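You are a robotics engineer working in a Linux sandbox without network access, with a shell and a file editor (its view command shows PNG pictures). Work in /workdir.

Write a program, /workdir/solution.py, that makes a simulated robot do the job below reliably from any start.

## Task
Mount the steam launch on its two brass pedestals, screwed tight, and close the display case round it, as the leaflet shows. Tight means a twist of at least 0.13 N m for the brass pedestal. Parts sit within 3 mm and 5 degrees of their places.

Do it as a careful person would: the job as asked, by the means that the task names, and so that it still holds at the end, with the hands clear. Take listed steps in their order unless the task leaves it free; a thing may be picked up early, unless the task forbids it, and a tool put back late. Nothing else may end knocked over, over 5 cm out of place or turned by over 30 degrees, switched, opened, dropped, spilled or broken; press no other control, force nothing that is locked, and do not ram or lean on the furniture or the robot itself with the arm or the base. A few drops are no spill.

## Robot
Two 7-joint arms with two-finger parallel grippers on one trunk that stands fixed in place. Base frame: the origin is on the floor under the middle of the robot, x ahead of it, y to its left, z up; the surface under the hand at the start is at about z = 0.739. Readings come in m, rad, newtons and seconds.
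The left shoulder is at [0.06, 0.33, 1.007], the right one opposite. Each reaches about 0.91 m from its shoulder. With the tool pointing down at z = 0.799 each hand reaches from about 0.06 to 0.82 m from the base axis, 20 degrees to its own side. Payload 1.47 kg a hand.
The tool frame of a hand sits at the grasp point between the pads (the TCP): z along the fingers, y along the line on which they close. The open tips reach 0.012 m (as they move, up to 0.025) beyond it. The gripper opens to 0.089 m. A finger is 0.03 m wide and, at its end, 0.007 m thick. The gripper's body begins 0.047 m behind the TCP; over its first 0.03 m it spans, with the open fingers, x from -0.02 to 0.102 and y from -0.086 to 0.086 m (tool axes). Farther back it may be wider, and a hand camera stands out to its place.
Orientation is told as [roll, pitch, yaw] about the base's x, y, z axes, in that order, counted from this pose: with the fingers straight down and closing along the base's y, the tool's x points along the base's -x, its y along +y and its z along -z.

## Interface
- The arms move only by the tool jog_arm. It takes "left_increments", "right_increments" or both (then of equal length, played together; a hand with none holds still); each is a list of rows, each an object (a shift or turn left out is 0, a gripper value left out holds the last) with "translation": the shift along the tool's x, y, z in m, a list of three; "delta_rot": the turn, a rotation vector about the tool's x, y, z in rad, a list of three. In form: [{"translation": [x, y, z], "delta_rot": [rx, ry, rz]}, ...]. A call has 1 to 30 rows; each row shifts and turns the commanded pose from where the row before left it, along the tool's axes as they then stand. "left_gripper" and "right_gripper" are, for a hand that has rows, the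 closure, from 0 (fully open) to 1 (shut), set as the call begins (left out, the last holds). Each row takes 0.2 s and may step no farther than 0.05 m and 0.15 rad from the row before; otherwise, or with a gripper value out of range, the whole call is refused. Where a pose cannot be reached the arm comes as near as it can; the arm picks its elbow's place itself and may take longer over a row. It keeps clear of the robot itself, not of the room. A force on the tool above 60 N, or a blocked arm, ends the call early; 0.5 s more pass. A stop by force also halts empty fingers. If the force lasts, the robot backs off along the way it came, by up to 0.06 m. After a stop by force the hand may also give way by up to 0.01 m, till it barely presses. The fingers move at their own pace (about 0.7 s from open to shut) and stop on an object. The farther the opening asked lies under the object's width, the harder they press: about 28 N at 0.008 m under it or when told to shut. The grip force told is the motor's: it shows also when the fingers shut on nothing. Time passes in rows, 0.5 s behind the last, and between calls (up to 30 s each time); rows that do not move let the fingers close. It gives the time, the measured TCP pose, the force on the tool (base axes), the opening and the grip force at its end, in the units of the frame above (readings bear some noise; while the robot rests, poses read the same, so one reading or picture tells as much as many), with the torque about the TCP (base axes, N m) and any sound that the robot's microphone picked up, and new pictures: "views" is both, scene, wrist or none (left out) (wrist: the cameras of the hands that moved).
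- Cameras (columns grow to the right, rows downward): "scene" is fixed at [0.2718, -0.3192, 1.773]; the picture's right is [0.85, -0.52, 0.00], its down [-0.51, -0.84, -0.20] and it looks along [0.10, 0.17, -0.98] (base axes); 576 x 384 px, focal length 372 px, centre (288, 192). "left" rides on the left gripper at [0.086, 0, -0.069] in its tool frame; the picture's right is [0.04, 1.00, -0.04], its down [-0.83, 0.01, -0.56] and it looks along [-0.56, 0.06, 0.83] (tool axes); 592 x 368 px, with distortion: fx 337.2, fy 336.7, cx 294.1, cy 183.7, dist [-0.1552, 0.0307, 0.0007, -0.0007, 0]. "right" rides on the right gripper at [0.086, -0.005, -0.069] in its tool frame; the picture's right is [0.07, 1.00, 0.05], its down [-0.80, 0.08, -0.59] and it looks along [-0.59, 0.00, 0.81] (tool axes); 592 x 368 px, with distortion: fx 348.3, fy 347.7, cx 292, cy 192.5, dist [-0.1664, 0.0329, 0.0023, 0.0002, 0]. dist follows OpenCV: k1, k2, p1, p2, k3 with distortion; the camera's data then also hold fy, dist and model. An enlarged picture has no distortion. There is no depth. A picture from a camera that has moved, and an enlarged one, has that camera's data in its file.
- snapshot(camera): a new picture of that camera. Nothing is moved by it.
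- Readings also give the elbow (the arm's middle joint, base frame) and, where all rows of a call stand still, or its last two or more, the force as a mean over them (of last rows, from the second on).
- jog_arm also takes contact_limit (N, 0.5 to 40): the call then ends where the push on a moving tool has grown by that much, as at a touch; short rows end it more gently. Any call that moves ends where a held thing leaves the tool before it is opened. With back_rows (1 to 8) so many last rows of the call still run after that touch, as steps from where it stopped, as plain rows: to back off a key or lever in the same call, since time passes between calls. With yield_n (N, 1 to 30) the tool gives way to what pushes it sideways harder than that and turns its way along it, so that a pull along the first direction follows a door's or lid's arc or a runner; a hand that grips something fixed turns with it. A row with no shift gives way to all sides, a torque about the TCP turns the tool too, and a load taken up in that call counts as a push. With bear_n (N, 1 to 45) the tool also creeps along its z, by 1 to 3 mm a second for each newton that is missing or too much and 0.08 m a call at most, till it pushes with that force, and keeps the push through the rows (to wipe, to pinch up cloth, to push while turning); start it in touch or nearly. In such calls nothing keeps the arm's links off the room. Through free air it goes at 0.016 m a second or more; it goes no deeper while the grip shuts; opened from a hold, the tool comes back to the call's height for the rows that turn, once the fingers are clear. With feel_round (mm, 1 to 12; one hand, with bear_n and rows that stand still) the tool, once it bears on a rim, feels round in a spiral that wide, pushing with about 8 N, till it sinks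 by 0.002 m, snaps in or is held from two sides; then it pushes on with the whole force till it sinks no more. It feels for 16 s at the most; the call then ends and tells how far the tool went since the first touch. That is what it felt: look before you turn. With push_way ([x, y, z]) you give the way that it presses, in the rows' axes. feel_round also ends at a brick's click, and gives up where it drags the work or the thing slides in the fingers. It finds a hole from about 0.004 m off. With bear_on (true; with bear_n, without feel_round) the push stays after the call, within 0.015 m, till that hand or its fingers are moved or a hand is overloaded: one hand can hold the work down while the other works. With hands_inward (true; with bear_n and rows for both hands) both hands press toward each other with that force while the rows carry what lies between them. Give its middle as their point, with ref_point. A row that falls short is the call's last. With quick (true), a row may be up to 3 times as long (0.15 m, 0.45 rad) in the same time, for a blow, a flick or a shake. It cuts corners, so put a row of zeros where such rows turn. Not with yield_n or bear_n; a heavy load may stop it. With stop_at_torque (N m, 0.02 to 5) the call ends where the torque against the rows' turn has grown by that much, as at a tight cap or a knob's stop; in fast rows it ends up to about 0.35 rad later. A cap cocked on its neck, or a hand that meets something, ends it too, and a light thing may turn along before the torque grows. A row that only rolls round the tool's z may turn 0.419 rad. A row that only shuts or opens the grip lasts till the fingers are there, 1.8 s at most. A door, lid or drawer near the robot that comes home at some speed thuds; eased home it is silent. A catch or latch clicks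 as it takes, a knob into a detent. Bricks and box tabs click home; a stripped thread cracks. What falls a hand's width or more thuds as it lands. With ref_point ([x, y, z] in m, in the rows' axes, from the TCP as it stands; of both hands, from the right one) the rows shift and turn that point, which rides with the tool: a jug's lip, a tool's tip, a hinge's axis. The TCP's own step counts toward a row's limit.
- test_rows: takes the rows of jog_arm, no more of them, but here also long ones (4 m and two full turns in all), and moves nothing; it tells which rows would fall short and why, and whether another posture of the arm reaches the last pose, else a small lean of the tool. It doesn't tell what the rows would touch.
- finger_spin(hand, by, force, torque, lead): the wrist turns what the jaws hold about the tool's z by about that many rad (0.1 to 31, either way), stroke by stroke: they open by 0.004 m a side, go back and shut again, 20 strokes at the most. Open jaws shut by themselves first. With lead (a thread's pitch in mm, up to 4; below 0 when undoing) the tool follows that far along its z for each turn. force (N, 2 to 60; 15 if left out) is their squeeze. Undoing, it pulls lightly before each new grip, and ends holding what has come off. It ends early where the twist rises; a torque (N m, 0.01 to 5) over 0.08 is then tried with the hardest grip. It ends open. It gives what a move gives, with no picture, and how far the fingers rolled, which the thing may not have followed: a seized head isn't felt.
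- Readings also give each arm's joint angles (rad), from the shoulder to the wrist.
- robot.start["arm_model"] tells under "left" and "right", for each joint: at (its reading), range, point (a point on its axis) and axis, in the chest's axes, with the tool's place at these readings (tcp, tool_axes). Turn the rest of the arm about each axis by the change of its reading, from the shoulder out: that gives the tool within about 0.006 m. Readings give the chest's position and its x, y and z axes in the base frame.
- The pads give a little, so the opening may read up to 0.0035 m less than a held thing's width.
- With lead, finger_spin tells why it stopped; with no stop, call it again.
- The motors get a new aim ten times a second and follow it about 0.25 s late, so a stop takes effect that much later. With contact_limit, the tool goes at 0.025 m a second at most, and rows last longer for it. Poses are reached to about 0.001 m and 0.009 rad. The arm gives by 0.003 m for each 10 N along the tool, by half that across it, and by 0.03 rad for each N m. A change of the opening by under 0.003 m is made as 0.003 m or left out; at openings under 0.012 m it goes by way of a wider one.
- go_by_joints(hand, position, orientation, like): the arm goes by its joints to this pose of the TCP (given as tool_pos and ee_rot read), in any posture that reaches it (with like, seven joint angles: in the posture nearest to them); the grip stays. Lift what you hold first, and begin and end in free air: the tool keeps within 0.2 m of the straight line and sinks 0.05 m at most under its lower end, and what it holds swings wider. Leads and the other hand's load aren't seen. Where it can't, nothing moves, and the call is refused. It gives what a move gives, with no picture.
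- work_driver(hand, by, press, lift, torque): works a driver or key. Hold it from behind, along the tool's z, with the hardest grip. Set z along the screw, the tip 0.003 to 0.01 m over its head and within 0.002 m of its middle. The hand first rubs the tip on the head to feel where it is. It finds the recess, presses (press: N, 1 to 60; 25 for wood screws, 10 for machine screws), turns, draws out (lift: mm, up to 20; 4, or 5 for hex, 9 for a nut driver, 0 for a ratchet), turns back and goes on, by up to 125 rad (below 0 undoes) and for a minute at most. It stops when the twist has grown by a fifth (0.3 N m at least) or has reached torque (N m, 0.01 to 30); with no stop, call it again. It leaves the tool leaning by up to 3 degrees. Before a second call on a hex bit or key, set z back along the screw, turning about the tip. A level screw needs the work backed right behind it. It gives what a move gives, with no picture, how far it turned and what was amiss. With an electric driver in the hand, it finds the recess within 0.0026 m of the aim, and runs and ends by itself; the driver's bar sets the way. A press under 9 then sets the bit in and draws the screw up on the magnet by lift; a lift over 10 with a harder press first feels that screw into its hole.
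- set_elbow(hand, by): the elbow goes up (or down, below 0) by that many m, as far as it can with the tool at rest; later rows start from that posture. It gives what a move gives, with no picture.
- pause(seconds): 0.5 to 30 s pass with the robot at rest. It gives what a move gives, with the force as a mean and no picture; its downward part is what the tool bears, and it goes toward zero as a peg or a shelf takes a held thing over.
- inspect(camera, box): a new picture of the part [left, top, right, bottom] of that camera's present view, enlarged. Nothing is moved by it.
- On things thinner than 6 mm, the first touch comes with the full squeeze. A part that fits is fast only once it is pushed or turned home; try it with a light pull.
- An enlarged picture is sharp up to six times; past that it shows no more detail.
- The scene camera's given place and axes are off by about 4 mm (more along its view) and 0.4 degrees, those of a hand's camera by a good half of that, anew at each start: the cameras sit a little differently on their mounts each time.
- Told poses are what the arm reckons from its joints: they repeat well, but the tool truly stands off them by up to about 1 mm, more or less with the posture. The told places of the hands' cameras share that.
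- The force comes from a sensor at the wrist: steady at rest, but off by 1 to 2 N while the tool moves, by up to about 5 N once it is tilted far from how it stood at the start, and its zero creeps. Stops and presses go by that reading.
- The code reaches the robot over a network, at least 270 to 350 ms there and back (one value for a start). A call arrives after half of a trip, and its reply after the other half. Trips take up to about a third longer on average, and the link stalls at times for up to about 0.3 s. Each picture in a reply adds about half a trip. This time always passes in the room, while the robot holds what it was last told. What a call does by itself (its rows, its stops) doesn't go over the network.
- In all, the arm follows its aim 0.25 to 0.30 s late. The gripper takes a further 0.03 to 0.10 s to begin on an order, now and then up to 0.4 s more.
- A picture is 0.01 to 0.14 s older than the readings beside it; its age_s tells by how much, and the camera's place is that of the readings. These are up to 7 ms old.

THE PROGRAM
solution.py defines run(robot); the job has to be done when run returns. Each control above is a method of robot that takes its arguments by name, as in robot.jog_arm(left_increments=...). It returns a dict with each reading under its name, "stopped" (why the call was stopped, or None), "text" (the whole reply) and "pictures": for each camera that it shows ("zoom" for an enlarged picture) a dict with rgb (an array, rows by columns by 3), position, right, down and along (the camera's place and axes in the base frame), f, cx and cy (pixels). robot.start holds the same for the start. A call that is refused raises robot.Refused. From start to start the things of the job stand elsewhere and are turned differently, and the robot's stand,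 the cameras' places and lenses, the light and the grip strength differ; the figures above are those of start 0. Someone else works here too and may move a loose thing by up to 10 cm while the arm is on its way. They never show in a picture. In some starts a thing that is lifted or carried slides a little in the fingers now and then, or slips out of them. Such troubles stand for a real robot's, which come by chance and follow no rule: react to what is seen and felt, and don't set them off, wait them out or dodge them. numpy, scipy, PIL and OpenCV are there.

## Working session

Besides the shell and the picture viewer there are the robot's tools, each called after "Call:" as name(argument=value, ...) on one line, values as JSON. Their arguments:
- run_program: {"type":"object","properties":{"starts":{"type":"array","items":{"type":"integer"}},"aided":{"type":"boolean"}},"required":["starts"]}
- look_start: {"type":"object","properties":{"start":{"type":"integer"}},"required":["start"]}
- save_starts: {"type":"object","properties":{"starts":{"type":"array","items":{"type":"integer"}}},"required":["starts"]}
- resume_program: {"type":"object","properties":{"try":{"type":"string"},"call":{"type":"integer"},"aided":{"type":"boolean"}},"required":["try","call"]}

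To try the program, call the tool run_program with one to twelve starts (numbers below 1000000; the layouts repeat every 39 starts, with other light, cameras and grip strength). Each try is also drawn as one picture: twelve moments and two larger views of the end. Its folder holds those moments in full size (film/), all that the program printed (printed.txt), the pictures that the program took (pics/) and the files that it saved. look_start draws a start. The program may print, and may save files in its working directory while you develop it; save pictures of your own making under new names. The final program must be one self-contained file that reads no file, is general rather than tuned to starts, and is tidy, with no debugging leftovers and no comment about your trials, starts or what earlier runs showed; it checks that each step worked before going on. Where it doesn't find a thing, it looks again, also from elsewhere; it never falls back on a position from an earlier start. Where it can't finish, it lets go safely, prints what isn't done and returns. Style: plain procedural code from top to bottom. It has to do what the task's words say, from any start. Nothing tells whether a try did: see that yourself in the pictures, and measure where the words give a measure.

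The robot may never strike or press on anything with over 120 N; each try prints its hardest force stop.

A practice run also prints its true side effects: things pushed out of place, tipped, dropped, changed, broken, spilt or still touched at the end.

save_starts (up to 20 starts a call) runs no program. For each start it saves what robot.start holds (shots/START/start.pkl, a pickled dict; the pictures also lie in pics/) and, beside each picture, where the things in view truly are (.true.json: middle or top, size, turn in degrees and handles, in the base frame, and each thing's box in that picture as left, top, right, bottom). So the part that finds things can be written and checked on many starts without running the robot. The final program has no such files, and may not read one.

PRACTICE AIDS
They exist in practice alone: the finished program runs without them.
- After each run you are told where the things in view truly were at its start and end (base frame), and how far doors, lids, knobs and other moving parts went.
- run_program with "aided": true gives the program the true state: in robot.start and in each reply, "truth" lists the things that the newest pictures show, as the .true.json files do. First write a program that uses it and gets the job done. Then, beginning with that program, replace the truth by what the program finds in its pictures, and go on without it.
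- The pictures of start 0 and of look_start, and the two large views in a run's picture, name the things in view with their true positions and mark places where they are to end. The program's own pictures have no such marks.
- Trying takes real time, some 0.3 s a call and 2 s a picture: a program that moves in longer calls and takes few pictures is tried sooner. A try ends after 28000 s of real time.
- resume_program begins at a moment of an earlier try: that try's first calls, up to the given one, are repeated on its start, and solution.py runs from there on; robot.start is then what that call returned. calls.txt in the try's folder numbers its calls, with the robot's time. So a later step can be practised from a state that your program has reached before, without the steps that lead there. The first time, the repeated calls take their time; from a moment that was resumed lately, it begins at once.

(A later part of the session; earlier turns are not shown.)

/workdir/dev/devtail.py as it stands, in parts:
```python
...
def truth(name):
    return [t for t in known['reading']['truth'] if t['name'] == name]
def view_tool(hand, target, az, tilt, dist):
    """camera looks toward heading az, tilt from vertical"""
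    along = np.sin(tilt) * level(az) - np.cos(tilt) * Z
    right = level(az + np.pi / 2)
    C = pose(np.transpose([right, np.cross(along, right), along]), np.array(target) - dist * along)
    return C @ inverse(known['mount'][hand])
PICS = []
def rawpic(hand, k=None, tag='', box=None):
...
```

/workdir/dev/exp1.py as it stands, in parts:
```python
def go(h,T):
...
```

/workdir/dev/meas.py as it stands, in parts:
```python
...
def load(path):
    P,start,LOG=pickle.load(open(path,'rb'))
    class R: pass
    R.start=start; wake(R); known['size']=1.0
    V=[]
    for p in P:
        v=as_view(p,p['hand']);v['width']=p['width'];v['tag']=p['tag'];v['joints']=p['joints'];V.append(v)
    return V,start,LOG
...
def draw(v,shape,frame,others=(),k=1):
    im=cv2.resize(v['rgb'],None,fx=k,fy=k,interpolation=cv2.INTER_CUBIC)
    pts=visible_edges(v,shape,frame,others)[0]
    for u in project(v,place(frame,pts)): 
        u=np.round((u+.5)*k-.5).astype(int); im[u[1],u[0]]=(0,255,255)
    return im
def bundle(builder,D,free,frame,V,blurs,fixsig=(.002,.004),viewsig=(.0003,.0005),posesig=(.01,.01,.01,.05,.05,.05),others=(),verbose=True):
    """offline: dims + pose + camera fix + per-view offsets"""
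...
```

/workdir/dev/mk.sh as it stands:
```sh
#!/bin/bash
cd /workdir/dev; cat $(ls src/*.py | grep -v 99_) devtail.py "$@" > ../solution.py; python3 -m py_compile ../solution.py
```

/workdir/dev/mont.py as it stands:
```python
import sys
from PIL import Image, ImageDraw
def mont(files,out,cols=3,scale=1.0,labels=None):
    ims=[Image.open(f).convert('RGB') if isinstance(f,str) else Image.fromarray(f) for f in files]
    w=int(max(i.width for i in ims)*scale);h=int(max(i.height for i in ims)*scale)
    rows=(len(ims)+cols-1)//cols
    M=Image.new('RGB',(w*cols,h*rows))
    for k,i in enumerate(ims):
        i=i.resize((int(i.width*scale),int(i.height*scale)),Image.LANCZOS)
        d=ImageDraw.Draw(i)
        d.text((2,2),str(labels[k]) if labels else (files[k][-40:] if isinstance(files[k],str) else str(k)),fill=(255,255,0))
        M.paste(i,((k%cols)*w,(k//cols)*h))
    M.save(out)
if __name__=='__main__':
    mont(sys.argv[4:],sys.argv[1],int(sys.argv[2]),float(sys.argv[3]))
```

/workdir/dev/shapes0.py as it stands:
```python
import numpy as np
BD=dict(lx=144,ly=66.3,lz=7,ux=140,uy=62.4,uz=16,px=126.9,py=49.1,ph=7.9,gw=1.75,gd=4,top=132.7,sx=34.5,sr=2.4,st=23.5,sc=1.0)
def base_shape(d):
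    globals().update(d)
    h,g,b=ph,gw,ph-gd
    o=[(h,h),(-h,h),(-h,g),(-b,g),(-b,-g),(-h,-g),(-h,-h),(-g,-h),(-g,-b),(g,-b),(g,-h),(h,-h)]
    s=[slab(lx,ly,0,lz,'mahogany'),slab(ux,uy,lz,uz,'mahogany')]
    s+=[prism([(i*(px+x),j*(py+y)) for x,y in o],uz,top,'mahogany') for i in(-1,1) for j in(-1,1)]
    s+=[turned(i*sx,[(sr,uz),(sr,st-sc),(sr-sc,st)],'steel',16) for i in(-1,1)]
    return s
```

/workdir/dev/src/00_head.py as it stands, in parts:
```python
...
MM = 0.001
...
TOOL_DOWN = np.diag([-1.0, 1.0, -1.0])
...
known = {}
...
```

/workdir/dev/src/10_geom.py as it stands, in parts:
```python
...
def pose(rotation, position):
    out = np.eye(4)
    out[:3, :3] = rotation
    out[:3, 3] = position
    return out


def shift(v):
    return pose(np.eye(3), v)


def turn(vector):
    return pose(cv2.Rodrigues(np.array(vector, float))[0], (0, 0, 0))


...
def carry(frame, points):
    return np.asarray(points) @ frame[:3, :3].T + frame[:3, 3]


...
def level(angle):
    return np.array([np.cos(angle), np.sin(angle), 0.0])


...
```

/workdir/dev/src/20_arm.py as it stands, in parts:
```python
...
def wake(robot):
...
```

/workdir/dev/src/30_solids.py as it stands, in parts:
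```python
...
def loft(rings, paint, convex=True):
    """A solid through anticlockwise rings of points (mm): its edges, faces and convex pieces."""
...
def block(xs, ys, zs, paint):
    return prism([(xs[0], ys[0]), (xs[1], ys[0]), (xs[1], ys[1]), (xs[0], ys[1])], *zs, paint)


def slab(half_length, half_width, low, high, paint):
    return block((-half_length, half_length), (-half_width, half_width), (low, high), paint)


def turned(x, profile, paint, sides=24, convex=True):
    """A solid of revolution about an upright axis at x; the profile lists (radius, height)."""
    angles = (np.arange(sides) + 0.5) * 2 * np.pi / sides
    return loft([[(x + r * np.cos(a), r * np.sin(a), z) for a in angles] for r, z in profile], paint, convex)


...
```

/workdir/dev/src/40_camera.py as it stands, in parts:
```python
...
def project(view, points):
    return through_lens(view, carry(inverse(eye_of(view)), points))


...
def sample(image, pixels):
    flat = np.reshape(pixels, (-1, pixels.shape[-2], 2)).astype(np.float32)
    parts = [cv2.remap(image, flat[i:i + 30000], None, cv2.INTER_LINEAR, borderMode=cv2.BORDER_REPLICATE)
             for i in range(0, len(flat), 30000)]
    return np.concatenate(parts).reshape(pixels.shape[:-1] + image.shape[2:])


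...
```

View /tmp/m.png

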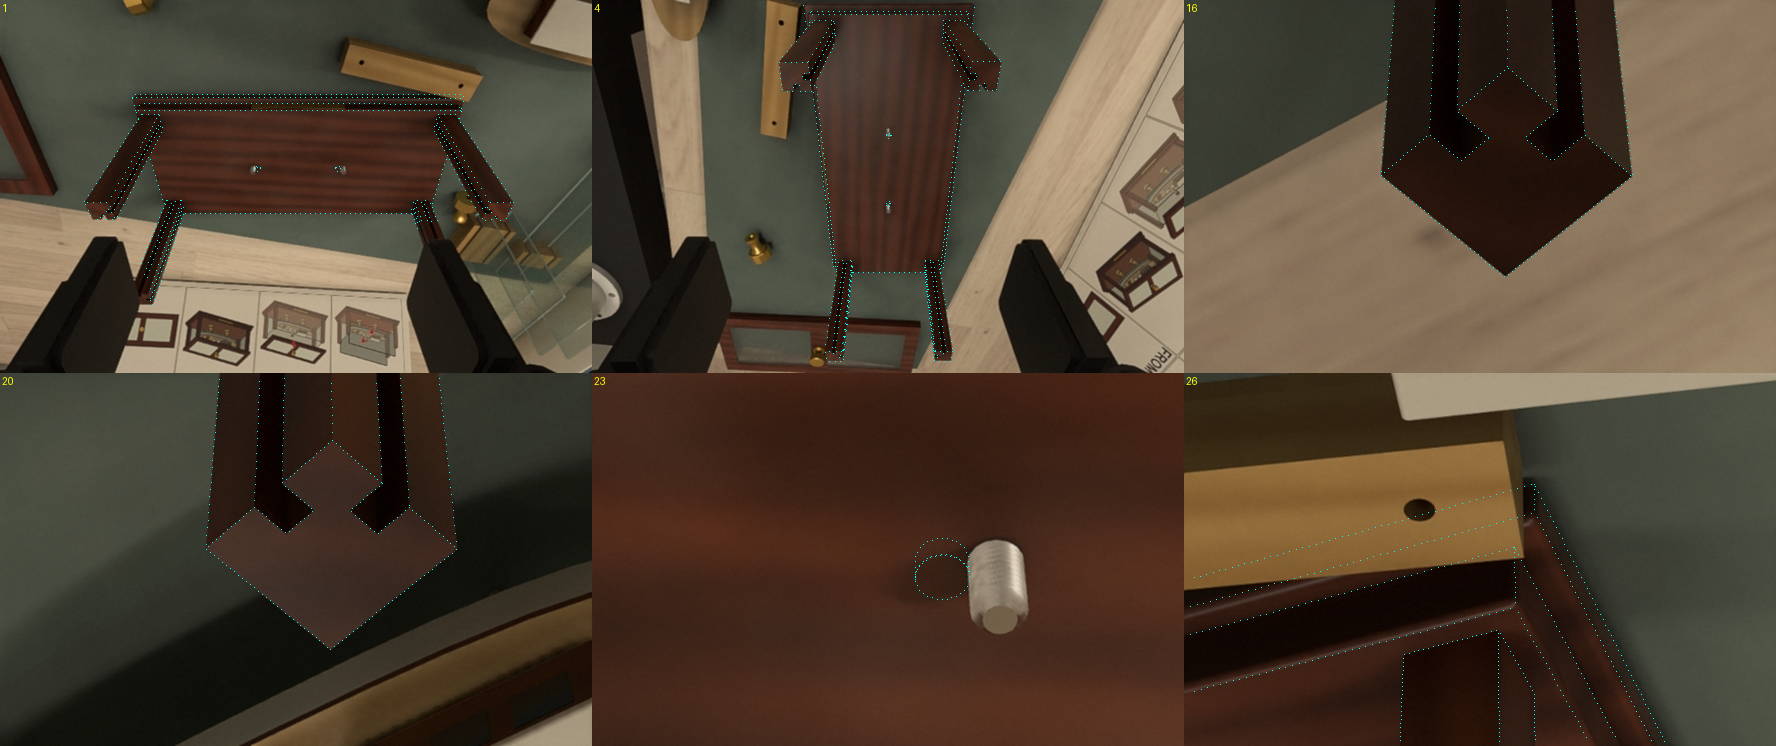

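```bash
cd /workdir/dev; sed -i 's/^BD=.*/BD=dict(lx=144,ly=66.3,lz=8.6,ux=138.6,uy=60.6,uz=21,px=127,py=49.3,ph=7.65,gw=1.68,gd=3.85,top=132.7,sx=42.5,sr=2.3,st=29.5,sc=1.0)/' shapes0.py
cat > m1.py <<'E'
exec(open('/workdir/dev/meas.py').read())
V,start,LOG=load('/workdir/runs/008_start0/data.pkl')
F=shift((.437,-.066,.751))@turn(Z*np.radians(-80))
ps=(.01,.01,.01,1e-6,1e-6,.05)
D,F=bundle(base_shape,BD,[],F,V[:15],[.003,.002,.001],viewsig=(1e-5,1e-5),posesig=ps)
D,F=bundle(base_shape,D,[k for k in BD if k!='top'],F,V[:27],[.001,.0007,.0005,.0003,.0002,.00015],posesig=ps,verbose=2)
pickle.dump((D,F,known['fix']),open('/tmp/b.pkl','wb'))
def ortho(v,F,xs,ys,z,k=4,plane='xy'):
    a,b=np.meshgrid(np.arange(xs[0],xs[1],1/k),np.arange(ys[1],ys[0],-1/k))
    P=np.stack([a,b,a*0+z] if plane=='xy' else [a,a*0+z,b],-1)*MM
    im=sample(v['rgb'],project(v,carry(F,P))).copy()
    for x in range(xs[0],xs[1],10):
        for y in range(ys[0],ys[1],10): cv2.circle(im,((x-xs[0])*k,(ys[1]-y)*k),2 if x%50==0 and y%50==0 else 1,(0,255,255),-1)
    return im
L=shift((.271,.125,.751))@turn(Z*np.radians(87))
P=shift((.308,-.197,.763))@turn(Z*np.radians(23+90))
mont([ortho(V[27],L,(-110,110),(-20,90),0,plane='xz'),ortho(V[29],L,(-110,110),(-20,90),0,plane='xz'),ortho(V[31],L,(-110,110),(-50,50),39),ortho(V[27],L,(-110,110),(-50,50),39),ortho(V[36],P,(-30,30),(-20,20),0,10),draw(V[23],base_shape(D),F)],'/tmp/m.png',2,1)
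E
time python3 m1.py | grep -v -e '^base' -e studs
```

```text
frame [437.027 -66.47  751.292] [  0.     -0.    -79.926] fix [-1.886  0.661 -4.558] [ 0.217 -0.132 -0.242]
{'lx': 144.0, 'ly': 66.3, 'lz': 8.6, 'ux': 138.6, 'uy': 60.6, 'uz': 21.0, 'px': 127.0, 'py': 49.3, 'ph': 7.65, 'gw': 1.68, 'gd': 3.85, 'top': 132.7, 'sx': 42.5, 'sr': 2.3, 'st': 29.5, 'sc': 1.0}
frame [436.937 -66.526 750.601] [  0.     -0.    -79.984] fix [-1.938  0.029 -3.884] [ 0.143 -0.128 -0.162]
{'lx': 144.01, 'ly': 66.31, 'lz': 8.42, 'ux': 138.6, 'uy': 60.59, 'uz': 20.73, 'px': 127.06, 'py': 49.32, 'ph': 7.62, 'gw': 1.66, 'gd': 3.79, 'top': 132.7, 'sx': 42.59, 'sr': 1.61, 'st': 30.1, 'sc': 0.15}
post+1+1 [0.74 0.55] [-0.04  -0.052  0.284 -0.203  0.236  0.524]
post+1+1 [0.77 0.18] [-0.013  0.186  0.048 -0.094 -0.036 -0.011]
post-1+1 [0.77 0.36] [-0.063 -0.088 -0.078  0.102 -0.745 -0.19 ]
post-1+1 [0.75 0.25] [-0.282  0.037 -0.01  -0.002 -0.049  0.096]
post-1-1 [0.76 0.39] [ 0.028  0.082  0.004 -1.458 -0.328  0.135]
post-1-1 [0.8  0.18] [-0.078  0.078  0.04  -0.02  -0.018  0.01 ]
post+1-1 [0.76 0.32] [ 0.018 -0.216 -0.07  -1.218  0.859 -0.051]
post+1-1 [0.72 0.23] [ 0.034 -0.132 -0.113  0.048 -0.126 -0.091]
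stud [0.65 1.34] [ 0.192  0.35   0.007 -0.183  0.152  0.05 ]
stud [0.67 1.27] [ 0.036  0.369  0.085 -0.208  0.016 -0.005]
foot [0.76 0.32] [-0.077 -0.379  0.332  0.286  0.376  0.889]
corner [0.51 0.54] [-0.038 -0.342  0.298  0.101 -0.544  0.193]
real	0m6.209s
user	0m6.306s
sys	0m0.108s
```

View /tmp/m.png

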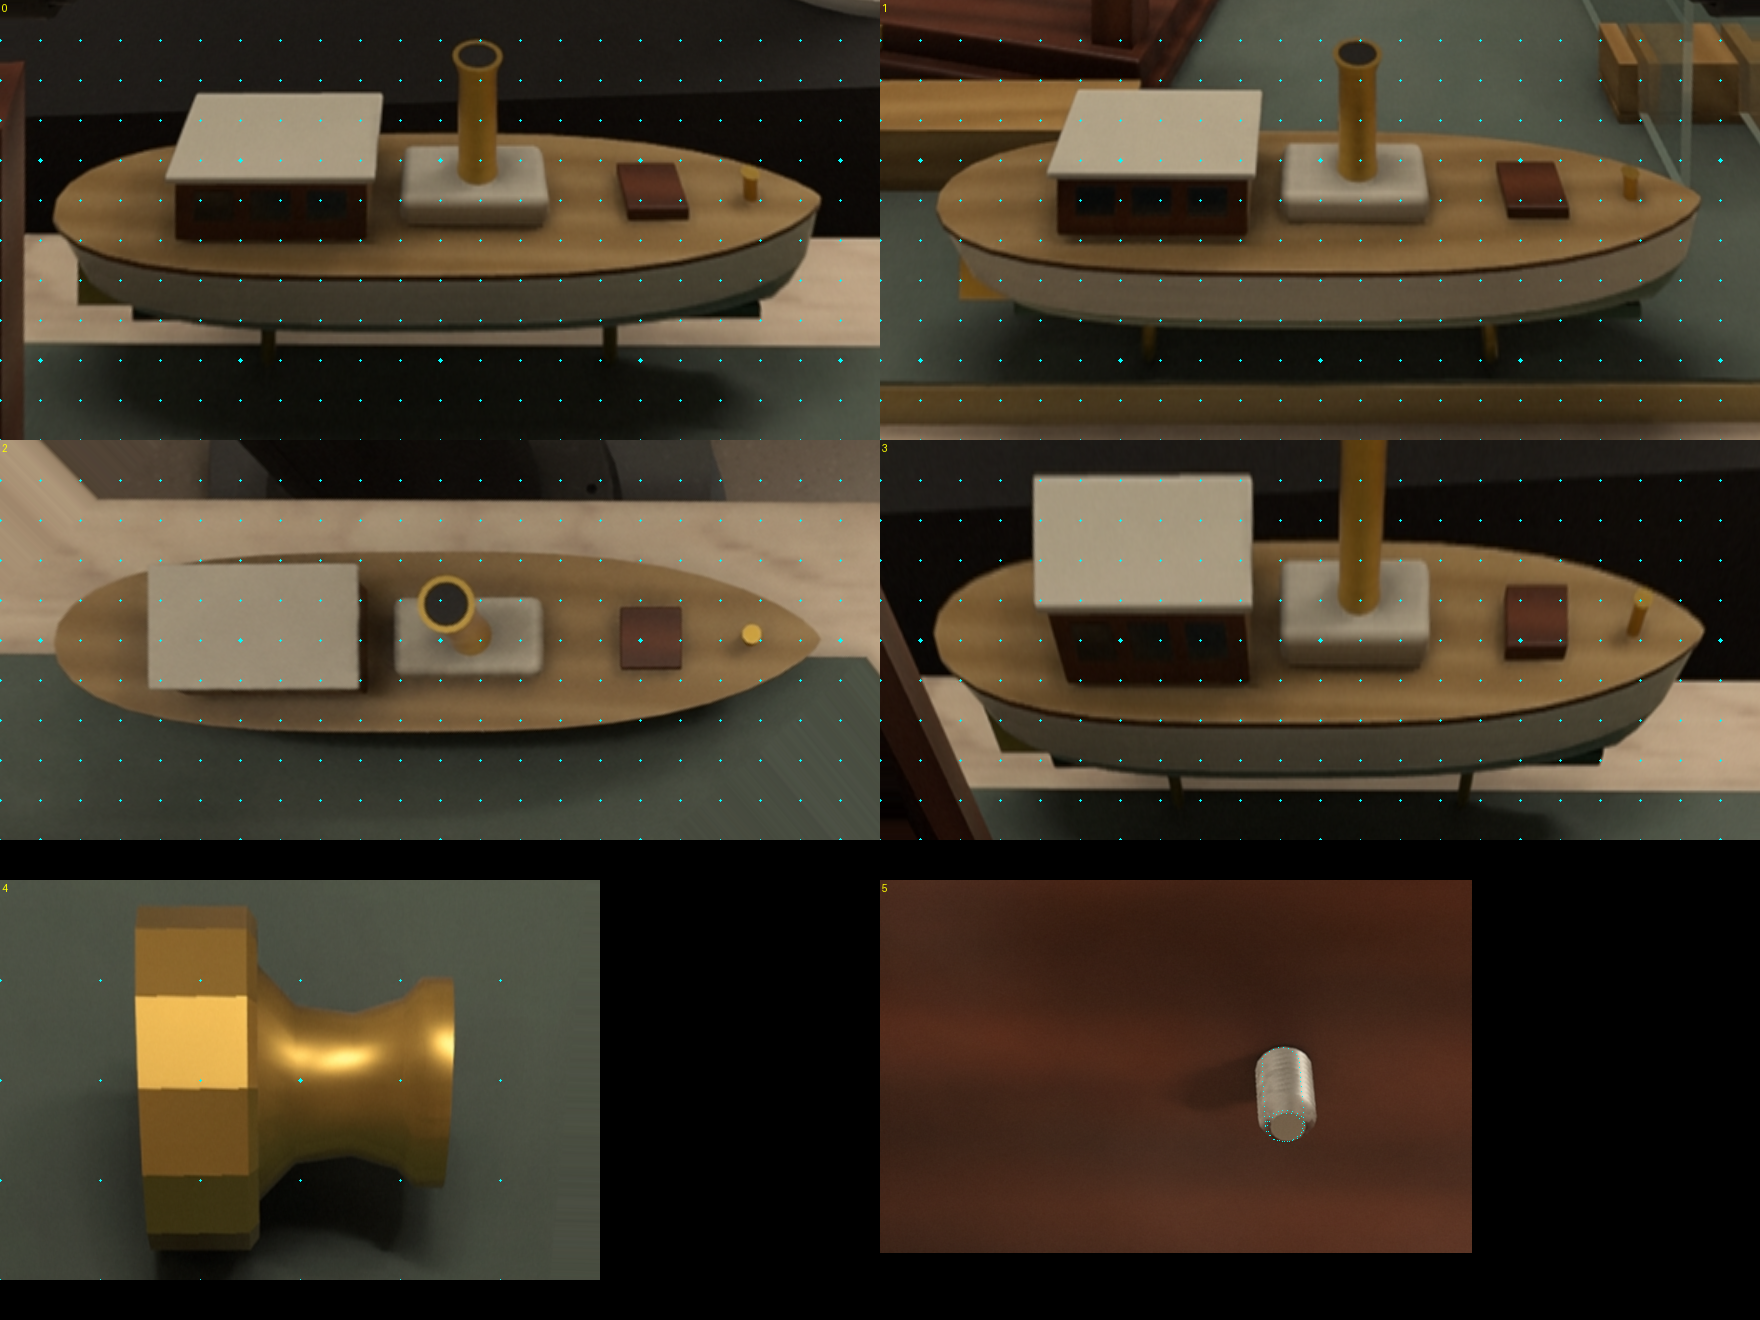

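```bash
cd /workdir/dev; sed -n '1,/^def run/p' exp1.py | head -n -1 | sed "s/^    print('spare.*//" >> devtail.py; cat > exp2.py <<'E'
def run(robot):
    wake(robot)
    b=truth('display case base')[0]; l=truth('model steam launch')[0]; p=truth('brass pedestal'); lid=truth('display case lid')[0]
    sp=truth('short pane'); lp=truth('long pane')
    h='left'
    go('right',pose(turn(Z*1.0)[:3,:3]@TOOL_DOWN,(.27,-.47,1.08)))
    B=shift((*b['centre'][:2],b['foot_top_z'][0]))@turn(Z*np.radians(b['yaw']))
    for az,t in((0,.8),(-1.57,.6),(3.14,.2),(1.57,.5),(-.7,.9)):
        if go(h,view_tool(h,carry(B,(0,0,.07)),az,t,.33)): rawpic(h,1.25,'basez'); rawpic(h,3,'studs')
    for az,t in((1.57,.9),(0.3,.8),(-1.57,.9),(3.14,.8),(1.57,0.3),(-1.57,0.3),(-.8,.6),(2.3,.6)):
        if go(h,view_tool(h,l['centre'],np.radians(l['yaw'])+az,t,.3)): rawpic(h,2.3,'launch')
    for az,t in((0,.6),(1.57,.9),(3.14,.1),(-1.57,.9)):
        if go(h,view_tool(h,p[0]['centre'],np.radians(p[0]['yaw'])+az,t,.23)): rawpic(h,6,'ped')
    a=np.radians(lp[1]['yaw'])
    c=np.array(lp[1]['centre'])-level(a)*.122-Z*.05
    for az,t in((0,1.0),(.5,1.0)):
        if go(h,view_tool(h,c,a+az,t,.25)): rawpic(h,10,'panec')
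    for az,t in((0,.6),(3.14,.2),(1.57,.5),(-1.57,.6)):
        if go(h,view_tool(h,np.add(lp[1]['centre'],(0,-.02,.03)),a+az,t,.3)): rawpic(h,None,'panes'); rawpic(h,1.5,'panes')
    pickle.dump((PICS,robot.start,LOG),open('data.pkl','wb'))
E
./mk.sh exp2.py
```

```text
(no output)
```

Call:
run_program(starts=[26,1], aided=true)

```text
start 26: the program ran to its end; ended at 160 s after 90 calls; force stops 0; side effects: none; picture: runs/009_start26/film.png
truly, at the start (base frame, m): display case base middle [0.49, 0.009, 0.816], turned 95.0 degrees; model steam launch middle [0.289, 0.138, 0.77], turned -149.0 degrees; display case lid middle [0.403, -0.317, 0.764], turned -85.0 degrees; long pane middle [0.429, 0.337, 0.809], turned 3.0 degrees; short pane middle [0.5, 0.259, 0.809], turned 3.0 degrees; long pane middle [0.431, 0.303, 0.809], turned 3.0 degrees; short pane middle [0.502, 0.224, 0.809], turned 3.0 degrees; brass pedestal middle [0.242, -0.008, 0.749], turned -113.0 degrees; brass pedestal middle [0.399, -0.14, 0.761], turned 30.0 degrees; display case project board middle [0.427, 0.016, 0.753], turned -87.0 degrees; display case leaflet middle [0.749, -0.004, 0.87], turned -91.0 degrees
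truly, at the end (base frame, m): display case base middle [0.49, 0.009, 0.816], turned 95.0 degrees; model steam launch middle [0.289, 0.138, 0.77], turned -149.0 degrees; display case lid middle [0.403, -0.317, 0.764], turned -85.0 degrees; long pane middle [0.429, 0.337, 0.809], turned 3.0 degrees; short pane middle [0.5, 0.259, 0.809], turned 3.0 degrees; long pane middle [0.431, 0.303, 0.809], turned 3.0 degrees; short pane middle [0.502, 0.224, 0.809], turned 3.0 degrees; brass pedestal middle [0.242, -0.008, 0.749], turned -113.0 degrees; brass pedestal middle [0.399, -0.14, 0.761], turned 30.0 degrees; laundry basket middle [0.62, 0.572, 0.783], turned -176.0 degrees; display case project board middle [0.427, 0.016, 0.753], turned -87.0 degrees
REFUSED go_by_joints it found no way there; nothing moved
no swing [[ 1.8742 -1.2586 -0.      3.282   2.4941 -1.2243  2.6975]] [0.5496]

start 1: the program ran to its end; ended at 161 s after 87 calls; force stops 0; side effects: none; picture: runs/009_start1/film.png
truly, at the start (base frame, m): display case base middle [0.571, -0.05, 0.828], turned -96.0 degrees; model steam launch middle [0.438, 0.121, 0.783], turned -138.0 degrees; display case lid middle [0.516, -0.354, 0.777], turned 77.0 degrees; long pane middle [0.615, 0.268, 0.821], turned -13.0 degrees; short pane middle [0.662, 0.174, 0.821], turned -13.0 degrees; long pane middle [0.607, 0.235, 0.821], turned -13.0 degrees; short pane middle [0.654, 0.14, 0.821], turned -13.0 degrees; brass pedestal middle [0.433, -0.128, 0.773], turned 105.0 degrees; brass pedestal middle [0.405, -0.306, 0.773], turned 68.0 degrees; display case project board middle [0.524, -0.039, 0.766], turned -103.0 degrees
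truly, at the end (base frame, m): display case base middle [0.571, -0.05, 0.828], turned -96.0 degrees; model steam launch middle [0.438, 0.121, 0.783], turned -138.0 degrees; display case lid middle [0.516, -0.354, 0.777], turned 77.0 degrees; long pane middle [0.615, 0.268, 0.821], turned -13.0 degrees; short pane middle [0.662, 0.174, 0.821], turned -13.0 degrees; long pane middle [0.607, 0.235, 0.821], turned -13.0 degrees; short pane middle [0.654, 0.14, 0.821], turned -13.0 degrees; brass pedestal middle [0.433, -0.128, 0.773], turned 105.0 degrees; brass pedestal middle [0.405, -0.306, 0.773], turned 68.0 degrees; blue club t-shirt middle [0.893, 0.416, 0.789], its own corners (two of the hem, then the upper outer ends) [[0.916, 0.494, 0.755], [0.917, 0.416, 0.755], [0.794, 0.423, 0.754], [0.979, 0.458, 0.756]], the middle of its top edge [0.821, 0.339, 0.755], 17% lying open; laundry basket middle [0.886, 0.427, 0.792], turned 167.0 degrees; display case project board middle [0.524, -0.039, 0.766], turned -103.0 degrees
REFUSED go_by_joints it found no way there; nothing moved
no swing [[ 0.7201  0.9478 -0.      0.4001  0.0081  1.7538 -0.8936]] [-0.0163]
REFUSED go_by_joints it found no way there; nothing moved
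no swing [[ 0.9646  1.162  -0.      0.4001 -0.1306  1.9936  2.7283]] [-0.0119]
```

```bash
cd /workdir; ls runs; python3 - <<'E'
import pickle,sys,glob
sys.path.insert(0,'dev')
from mont import mont
P,_,_=pickle.load(open(glob.glob('runs/*_start26/data.pkl')[0],'rb'))
print([(i,p['tag']) for i,p in enumerate(P)])
idx=[i for i,p in enumerate(P) if p['tag'] in('launch','ped','panec')]
idx=idx[:6]+idx[-6:]
mont([P[i]['rgb'] for i in idx],'/tmp/m.png',3,1,idx)
E
```

```text
002_start1
004_start6
005_start6
006_start4
008_start0
009_start1
009_start26
[(0, 'basez'), (1, 'studs'), (2, 'basez'), (3, 'studs'), (4, 'basez'), (5, 'studs'), (6, 'basez'), (7, 'studs'), (8, 'basez'), (9, 'studs'), (10, 'launch'), (11, 'launch'), (12, 'launch'), (13, 'launch'), (14, 'launch'), (15, 'launch'), (16, 'launch'), (17, 'launch'), (18, 'ped'), (19, 'ped'), (20, 'ped'), (21, 'ped'), (22, 'panec'), (23, 'panes'), (24, 'panes'), (25, 'panes'), (26, 'panes'), (27, 'panes'), (28, 'panes'), (29, 'panes'), (30, 'panes')]
```

View /tmp/m.png

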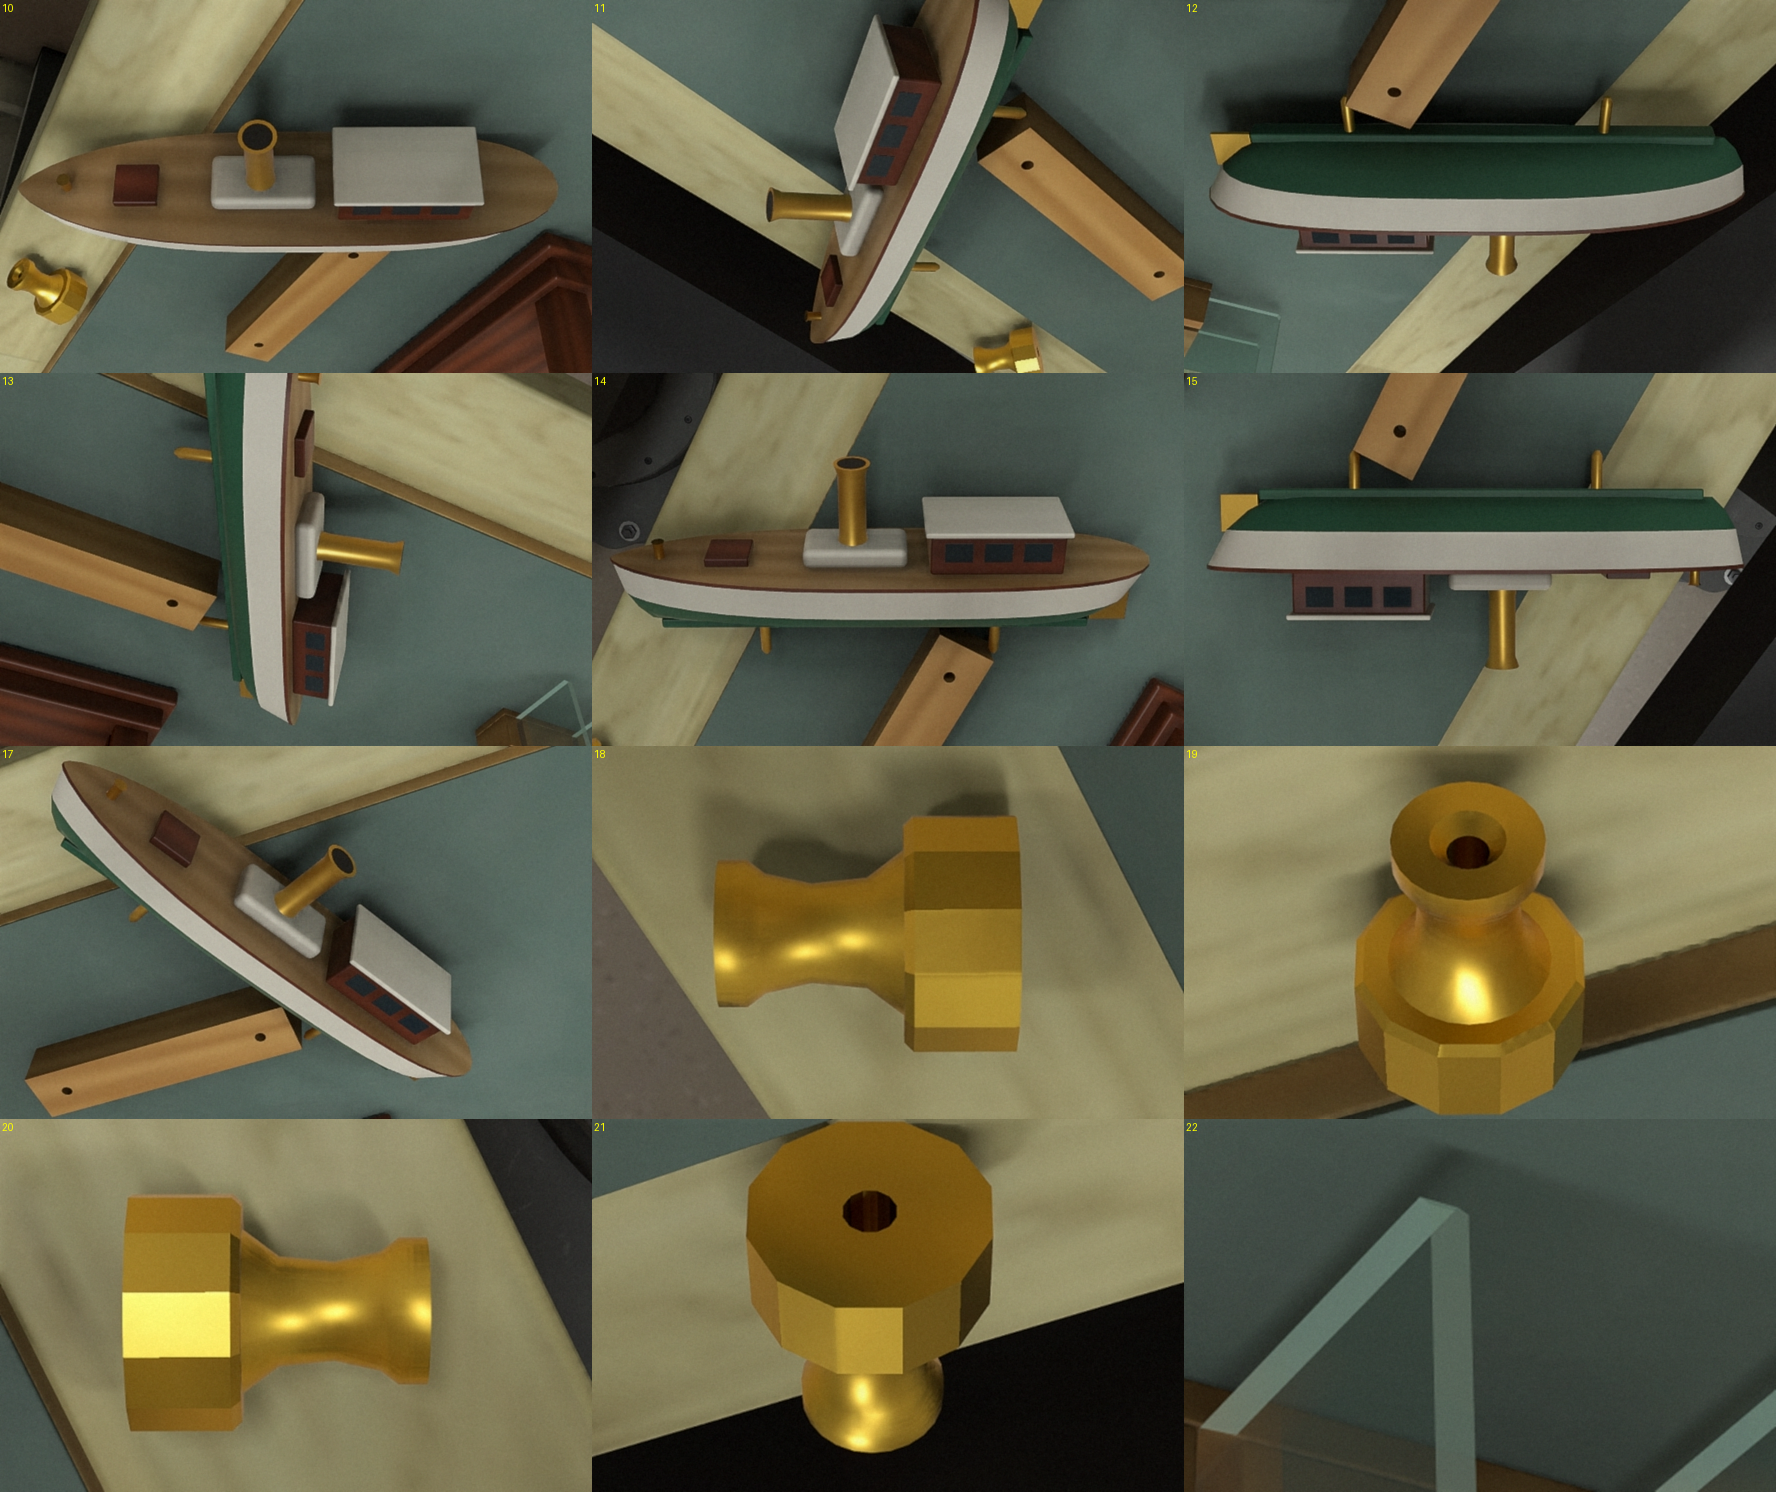

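```bash
cd /workdir/dev; sed -i 's/^BD=.*/BD=dict(lx=144,ly=66.3,lz=8.4,ux=138.6,uy=60.6,uz=20.8,px=127.06,py=49.32,ph=7.63,gw=1.67,gd=3.8,top=132.7,sx=42.4,sr=2.4,st=30.2,sc=1.0)/' shapes0.py
cat >> shapes0.py <<'E'
ST=[-1,-.98,-.93,-.84,-.72,-.55,-.3,0,.25,.45,.62,.78,.9,.97,1]
BB=[1.5,5.5,10.8,15.3,18.5,20.9,22.1,22.2,21.8,20,16.8,12,7,3.2,.6]
LD=dict(z0=37,za=0.01,zc=0.01,L=95.2,wz=24.5,wb=.93,ws=88.5,wf=92,mz=17.5,mb=.72,ms=82,mf=88,kz=13.5,kb=.25,ks=78,kf=83,kk=11,k0=-77,k1=79.5,kw=1.5,
  c0=-61,c1=-17,cw=12.5,r0=-63,r1=-15,rw=14.4,rz=52.5,rt=54.5,b0=-10,b1=25.5,bw=8.8,bt=45,fx=9.4,fr=4.8,ft=76.8,fR=5.8,fz=73,h0=45,h1=60,hw=7.6,ht=40,ox=76.5,ot=45.5,px=42.4,pr=1.6,**{'s%d'%i:b for i,b in enumerate(BB)})
def launch_shape(d):
    globals().update(d)
    b=np.array([d['s%d'%i] for i in range(len(ST))]);s=np.array(ST)
    s,b=np.r_[s,s[::-1]],np.r_[-b,b[::-1]]
    ring=lambda st,bow,w,z:np.c_[s*np.where(s<0,st,bow),b*w,z+0*s]
    return [loft([ring(ks,kf,kb,kz),ring(ms,mf,mb,mz),ring(ws,wf,wb,wz)],'green'),loft([ring(ws,wf,wb,wz),ring(L,L,1,z0+za*s+zc*s*s)],'white'),
      block((k0,k1),(-kw,kw),(kk,kz+1),'green'),block((c0,c1),(-cw,cw),(z0,rz),'mahogany'),block((r0,r1),(-rw,rw),(rz,rt),'white'),block((b0,b1),(-bw,bw),(z0,bt),'white'),
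      turned(fx,[(fr,bt),(fr,fz),(fR,ft)],'brass',16,False),block((h0,h1),(-hw,hw),(z0,ht),'mahogany'),turned(ox,[(2,z0),(2,ot)],'brass',12)]+[turned(i*px,[(.6,0),(pr,2.5),(pr,kk)],'brass',12) for i in(-1,1)]
PD=dict(R=12.3,f=9.8,R2=11.4,f2=11,r1=8.6,r2=5.4,z2=15,r3=4.8,z3=20.3,r4=5.9,z4=25,r5=7.3,z5=27,H=30.3,cs=3.6)
def ped_shape(d):
    globals().update(d)
    return [turned(0,[(R,0),(R,f),(R2,f2)],'brass',12),turned(0,[(r1,f2),(r2,z2),(r3,z3),(r4,z4),(r5,z5),(r5,H)],'brass',24,False),turned(0,[(cs,H-1),(cs,H)],'brass',16)]
KD=dict(lx=140.2,ly=62.5,t=9.5,wx=121,wy=43.5,bar=11,kr=9.5,k0=19.5,k1=31.2,kf=8.2)
def lid_shape(d):
    globals().update(d)
    return [slab(lx,ly,0,t,'mahogany')]+[block((i*bar,i*wx),(-wy,wy),(t-1,t),'window') for i in(-1,1)]+[turned(0,[(kf,t),(4,t+4),(4,k0-2),(kr,k0),(kr,k1-1.5),(kr-1.5,k1)],'brass',24,False)]
E
cat > m2.py <<'E'
exec(open('/workdir/dev/meas.py').read())
V,start,LOG=load('/workdir/runs/009_start26/data.pkl')
F=shift((.49,.009,.749))@turn(Z*np.radians(95))
ps=(.01,.01,.01,1e-6,1e-6,.05);known['size']=1.014
D,F=bundle(base_shape,BD,[],F,V[:10],[.003,.002,.001],viewsig=(1e-5,1e-5),posesig=ps,verbose=0)
D,F=bundle(base_shape,D,['px','py','sx','lx'],F,V[:10],[.001,.0007,.0005,.0003],posesig=ps)
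known['size']*=D['px']/BD['px'];print(known['size'])
L=shift((.289,.138,.770))@turn(Z*np.radians(-149))@turn(X*np.radians(78))@shift((0,0,-.039))
W=V[10:18]
D,L=bundle(launch_shape,LD,[],L,W,[.004,.003,.002,.001],fixsig=(1e-6,1e-6),viewsig=(1e-5,1e-5),verbose=0)
D,L=bundle(launch_shape,D,[k for k in LD if k not in('ft','za','zc')],L,W,[.0015,.001,.001,.0007,.0007,.0005,.0005,.0003],fixsig=(1e-6,1e-6),verbose=2)
ims=[draw(v,launch_shape(D),L,k=1.5) for v in (W[0],W[2],W[4],W[5])]
P=shift((.242,-.008,.749))@turn(Z*np.radians(-113))@turn(X*np.pi/2)@shift((0,0,-.0153))
W=V[18:22]
D,P=bundle(ped_shape,PD,[],P,W,[.002,.001,.0005],fixsig=(1e-6,1e-6),verbose=0)
D,P=bundle(ped_shape,D,list(PD),P,W,[.0005,.0003,.0003,.0002,.00015],fixsig=(1e-6,1e-6),verbose=2)
ims+=[draw(v,ped_shape(D),P,k=1.5) for v in W[1:3]]
V,start,LOG=load('/workdir/runs/008_start0/data.pkl')
F=shift((.392,-.388,.751))@turn(Z*np.radians(6));W=V[43:49]
D,F=bundle(lid_shape,KD,[],F,W,[.003,.002,.001],posesig=ps,verbose=0)
D,F=bundle(lid_shape,D,list(KD),F,W,[.0015,.001,.0007,.0005,.0003],posesig=ps)
ims+=[draw(v,lid_shape(D),F,k=1.5) for v in W[:2]]
mont(ims,'/tmp/m.png',2,1)
E
time python3 m2.py
```

```text
frame [489.754   9.219 748.622] [ 0.     0.    95.268] fix [ 2.203 -0.911 -5.593] [-0.047 -0.103  0.042]
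{'lx': 143.83, 'ly': 66.3, 'lz': 8.4, 'ux': 138.6, 'uy': 60.6, 'uz': 20.8, 'px': 127.4, 'py': 49.42, 'ph': 7.63, 'gw': 1.67, 'gd': 3.8, 'top': 132.7, 'sx': 42.77, 'sr': 2.4, 'st': 30.2, 'sc': 1.0}
1.016689045128434
frame [307.851 104.579 762.336] [  26.347  -96.724 -119.348] fix [ 2.203 -0.911 -5.593] [-0.047 -0.103  0.042]
{'z0': 41.22, 'za': 0.01, 'zc': 0.01, 'L': 95.08, 'wz': 27.38, 'wb': 0.86, 'ws': 87.88, 'wf': 91.71, 'mz': 20.39, 'mb': 0.14, 'ms': 78.95, 'mf': 87.75, 'kz': 15.83, 'kb': 0.3, 'ks': 73.32, 'kf': 82.58, 'kk': 13.54, 'k0': -75.95, 'k1': 79.27, 'kw': 3.21, 'c0': -62.37, 'c1': -17.47, 'cw': 12.86, 'r0': -64.44, 'r1': -15.4, 'rw': 14.45, 'rz': 56.13, 'rt': 57.76, 'b0': -9.17, 'b1': 26.01, 'bw': 7.95, 'bt': 48.21, 'fx': 9.31, 'fr': 4.77, 'ft': 76.8, 'fR': 6.21, 'fz': 73.03, 'h0': 45.39, 'h1': 60.29, 'hw': 7.24, 'ht': 44.47, 'ox': 77.63, 'ot': 47.38, 'px': 42.24, 'pr': 0.12, 's0': 2.7, 's1': 6.7, 's2': 11.42, 's3': 15.73, 's4': 18.97, 's5': 21.35, 's6': 22.43, 's7': 22.5, 's8': 22.13, 's9': 20.61, 's10': 17.88, 's11': 13.54, 's12': 8.35, 's13': 3.57, 's14': 0.1}
launch [0.75 0.5 ] [ 0.036 -0.192  0.064 -0.128 -0.029 -0.488]
launch [0.73 0.43] [-0.052  0.009  0.162  0.17  -0.167 -0.14 ]
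launch [0.71 0.39] [ 0.049 -0.004  0.041 -0.108  0.038 -0.612]
launch [0.71 0.38] [-0.257  0.006 -0.124 -0.048 -0.167 -0.194]
launch [0.76 0.36] [ 0.044 -0.128 -0.11   0.241  0.024  0.192]
launch [0.75 0.46] [-0.063 -0.011 -0.017  0.242 -0.017  0.41 ]
launch [0.73 0.49] [-0.049 -0.212  0.171  0.041  0.105  0.145]
launch [0.73 0.42] [ 0.048  0.234 -0.342 -0.135  0.111  0.301]Traceback (most recent call last):
  File "/workdir/dev/m2.py", line 12, in <module>
    ims=[draw(v,launch_shape(D),L,k=1.5) for v in (W[0],W[2],W[4],W[5])]
         ~~~~^^^^^^^^^^^^^^^^^^^^^^^^^^^
  File "<string>", line 19, in draw
  File "/workdir/dev/src/50_fit.py", line 18, in visible_edges
    eye = carry(inverse(frame), eye_of(view)[:3, 3]) / known["size"]
                ~~~~~~~^^^^^^^
  File "/workdir/dev/src/10_geom.py", line 28, in inverse
    return pose(frame[:3, :3].T, -frame[:3, :3].T @ frame[:3, 3])
                ~~~~~^^^^^^^^
IndexError: invalid index to scalar variable.

real	0m9.655s
user	0m14.919s
sys	0m0.145s
```

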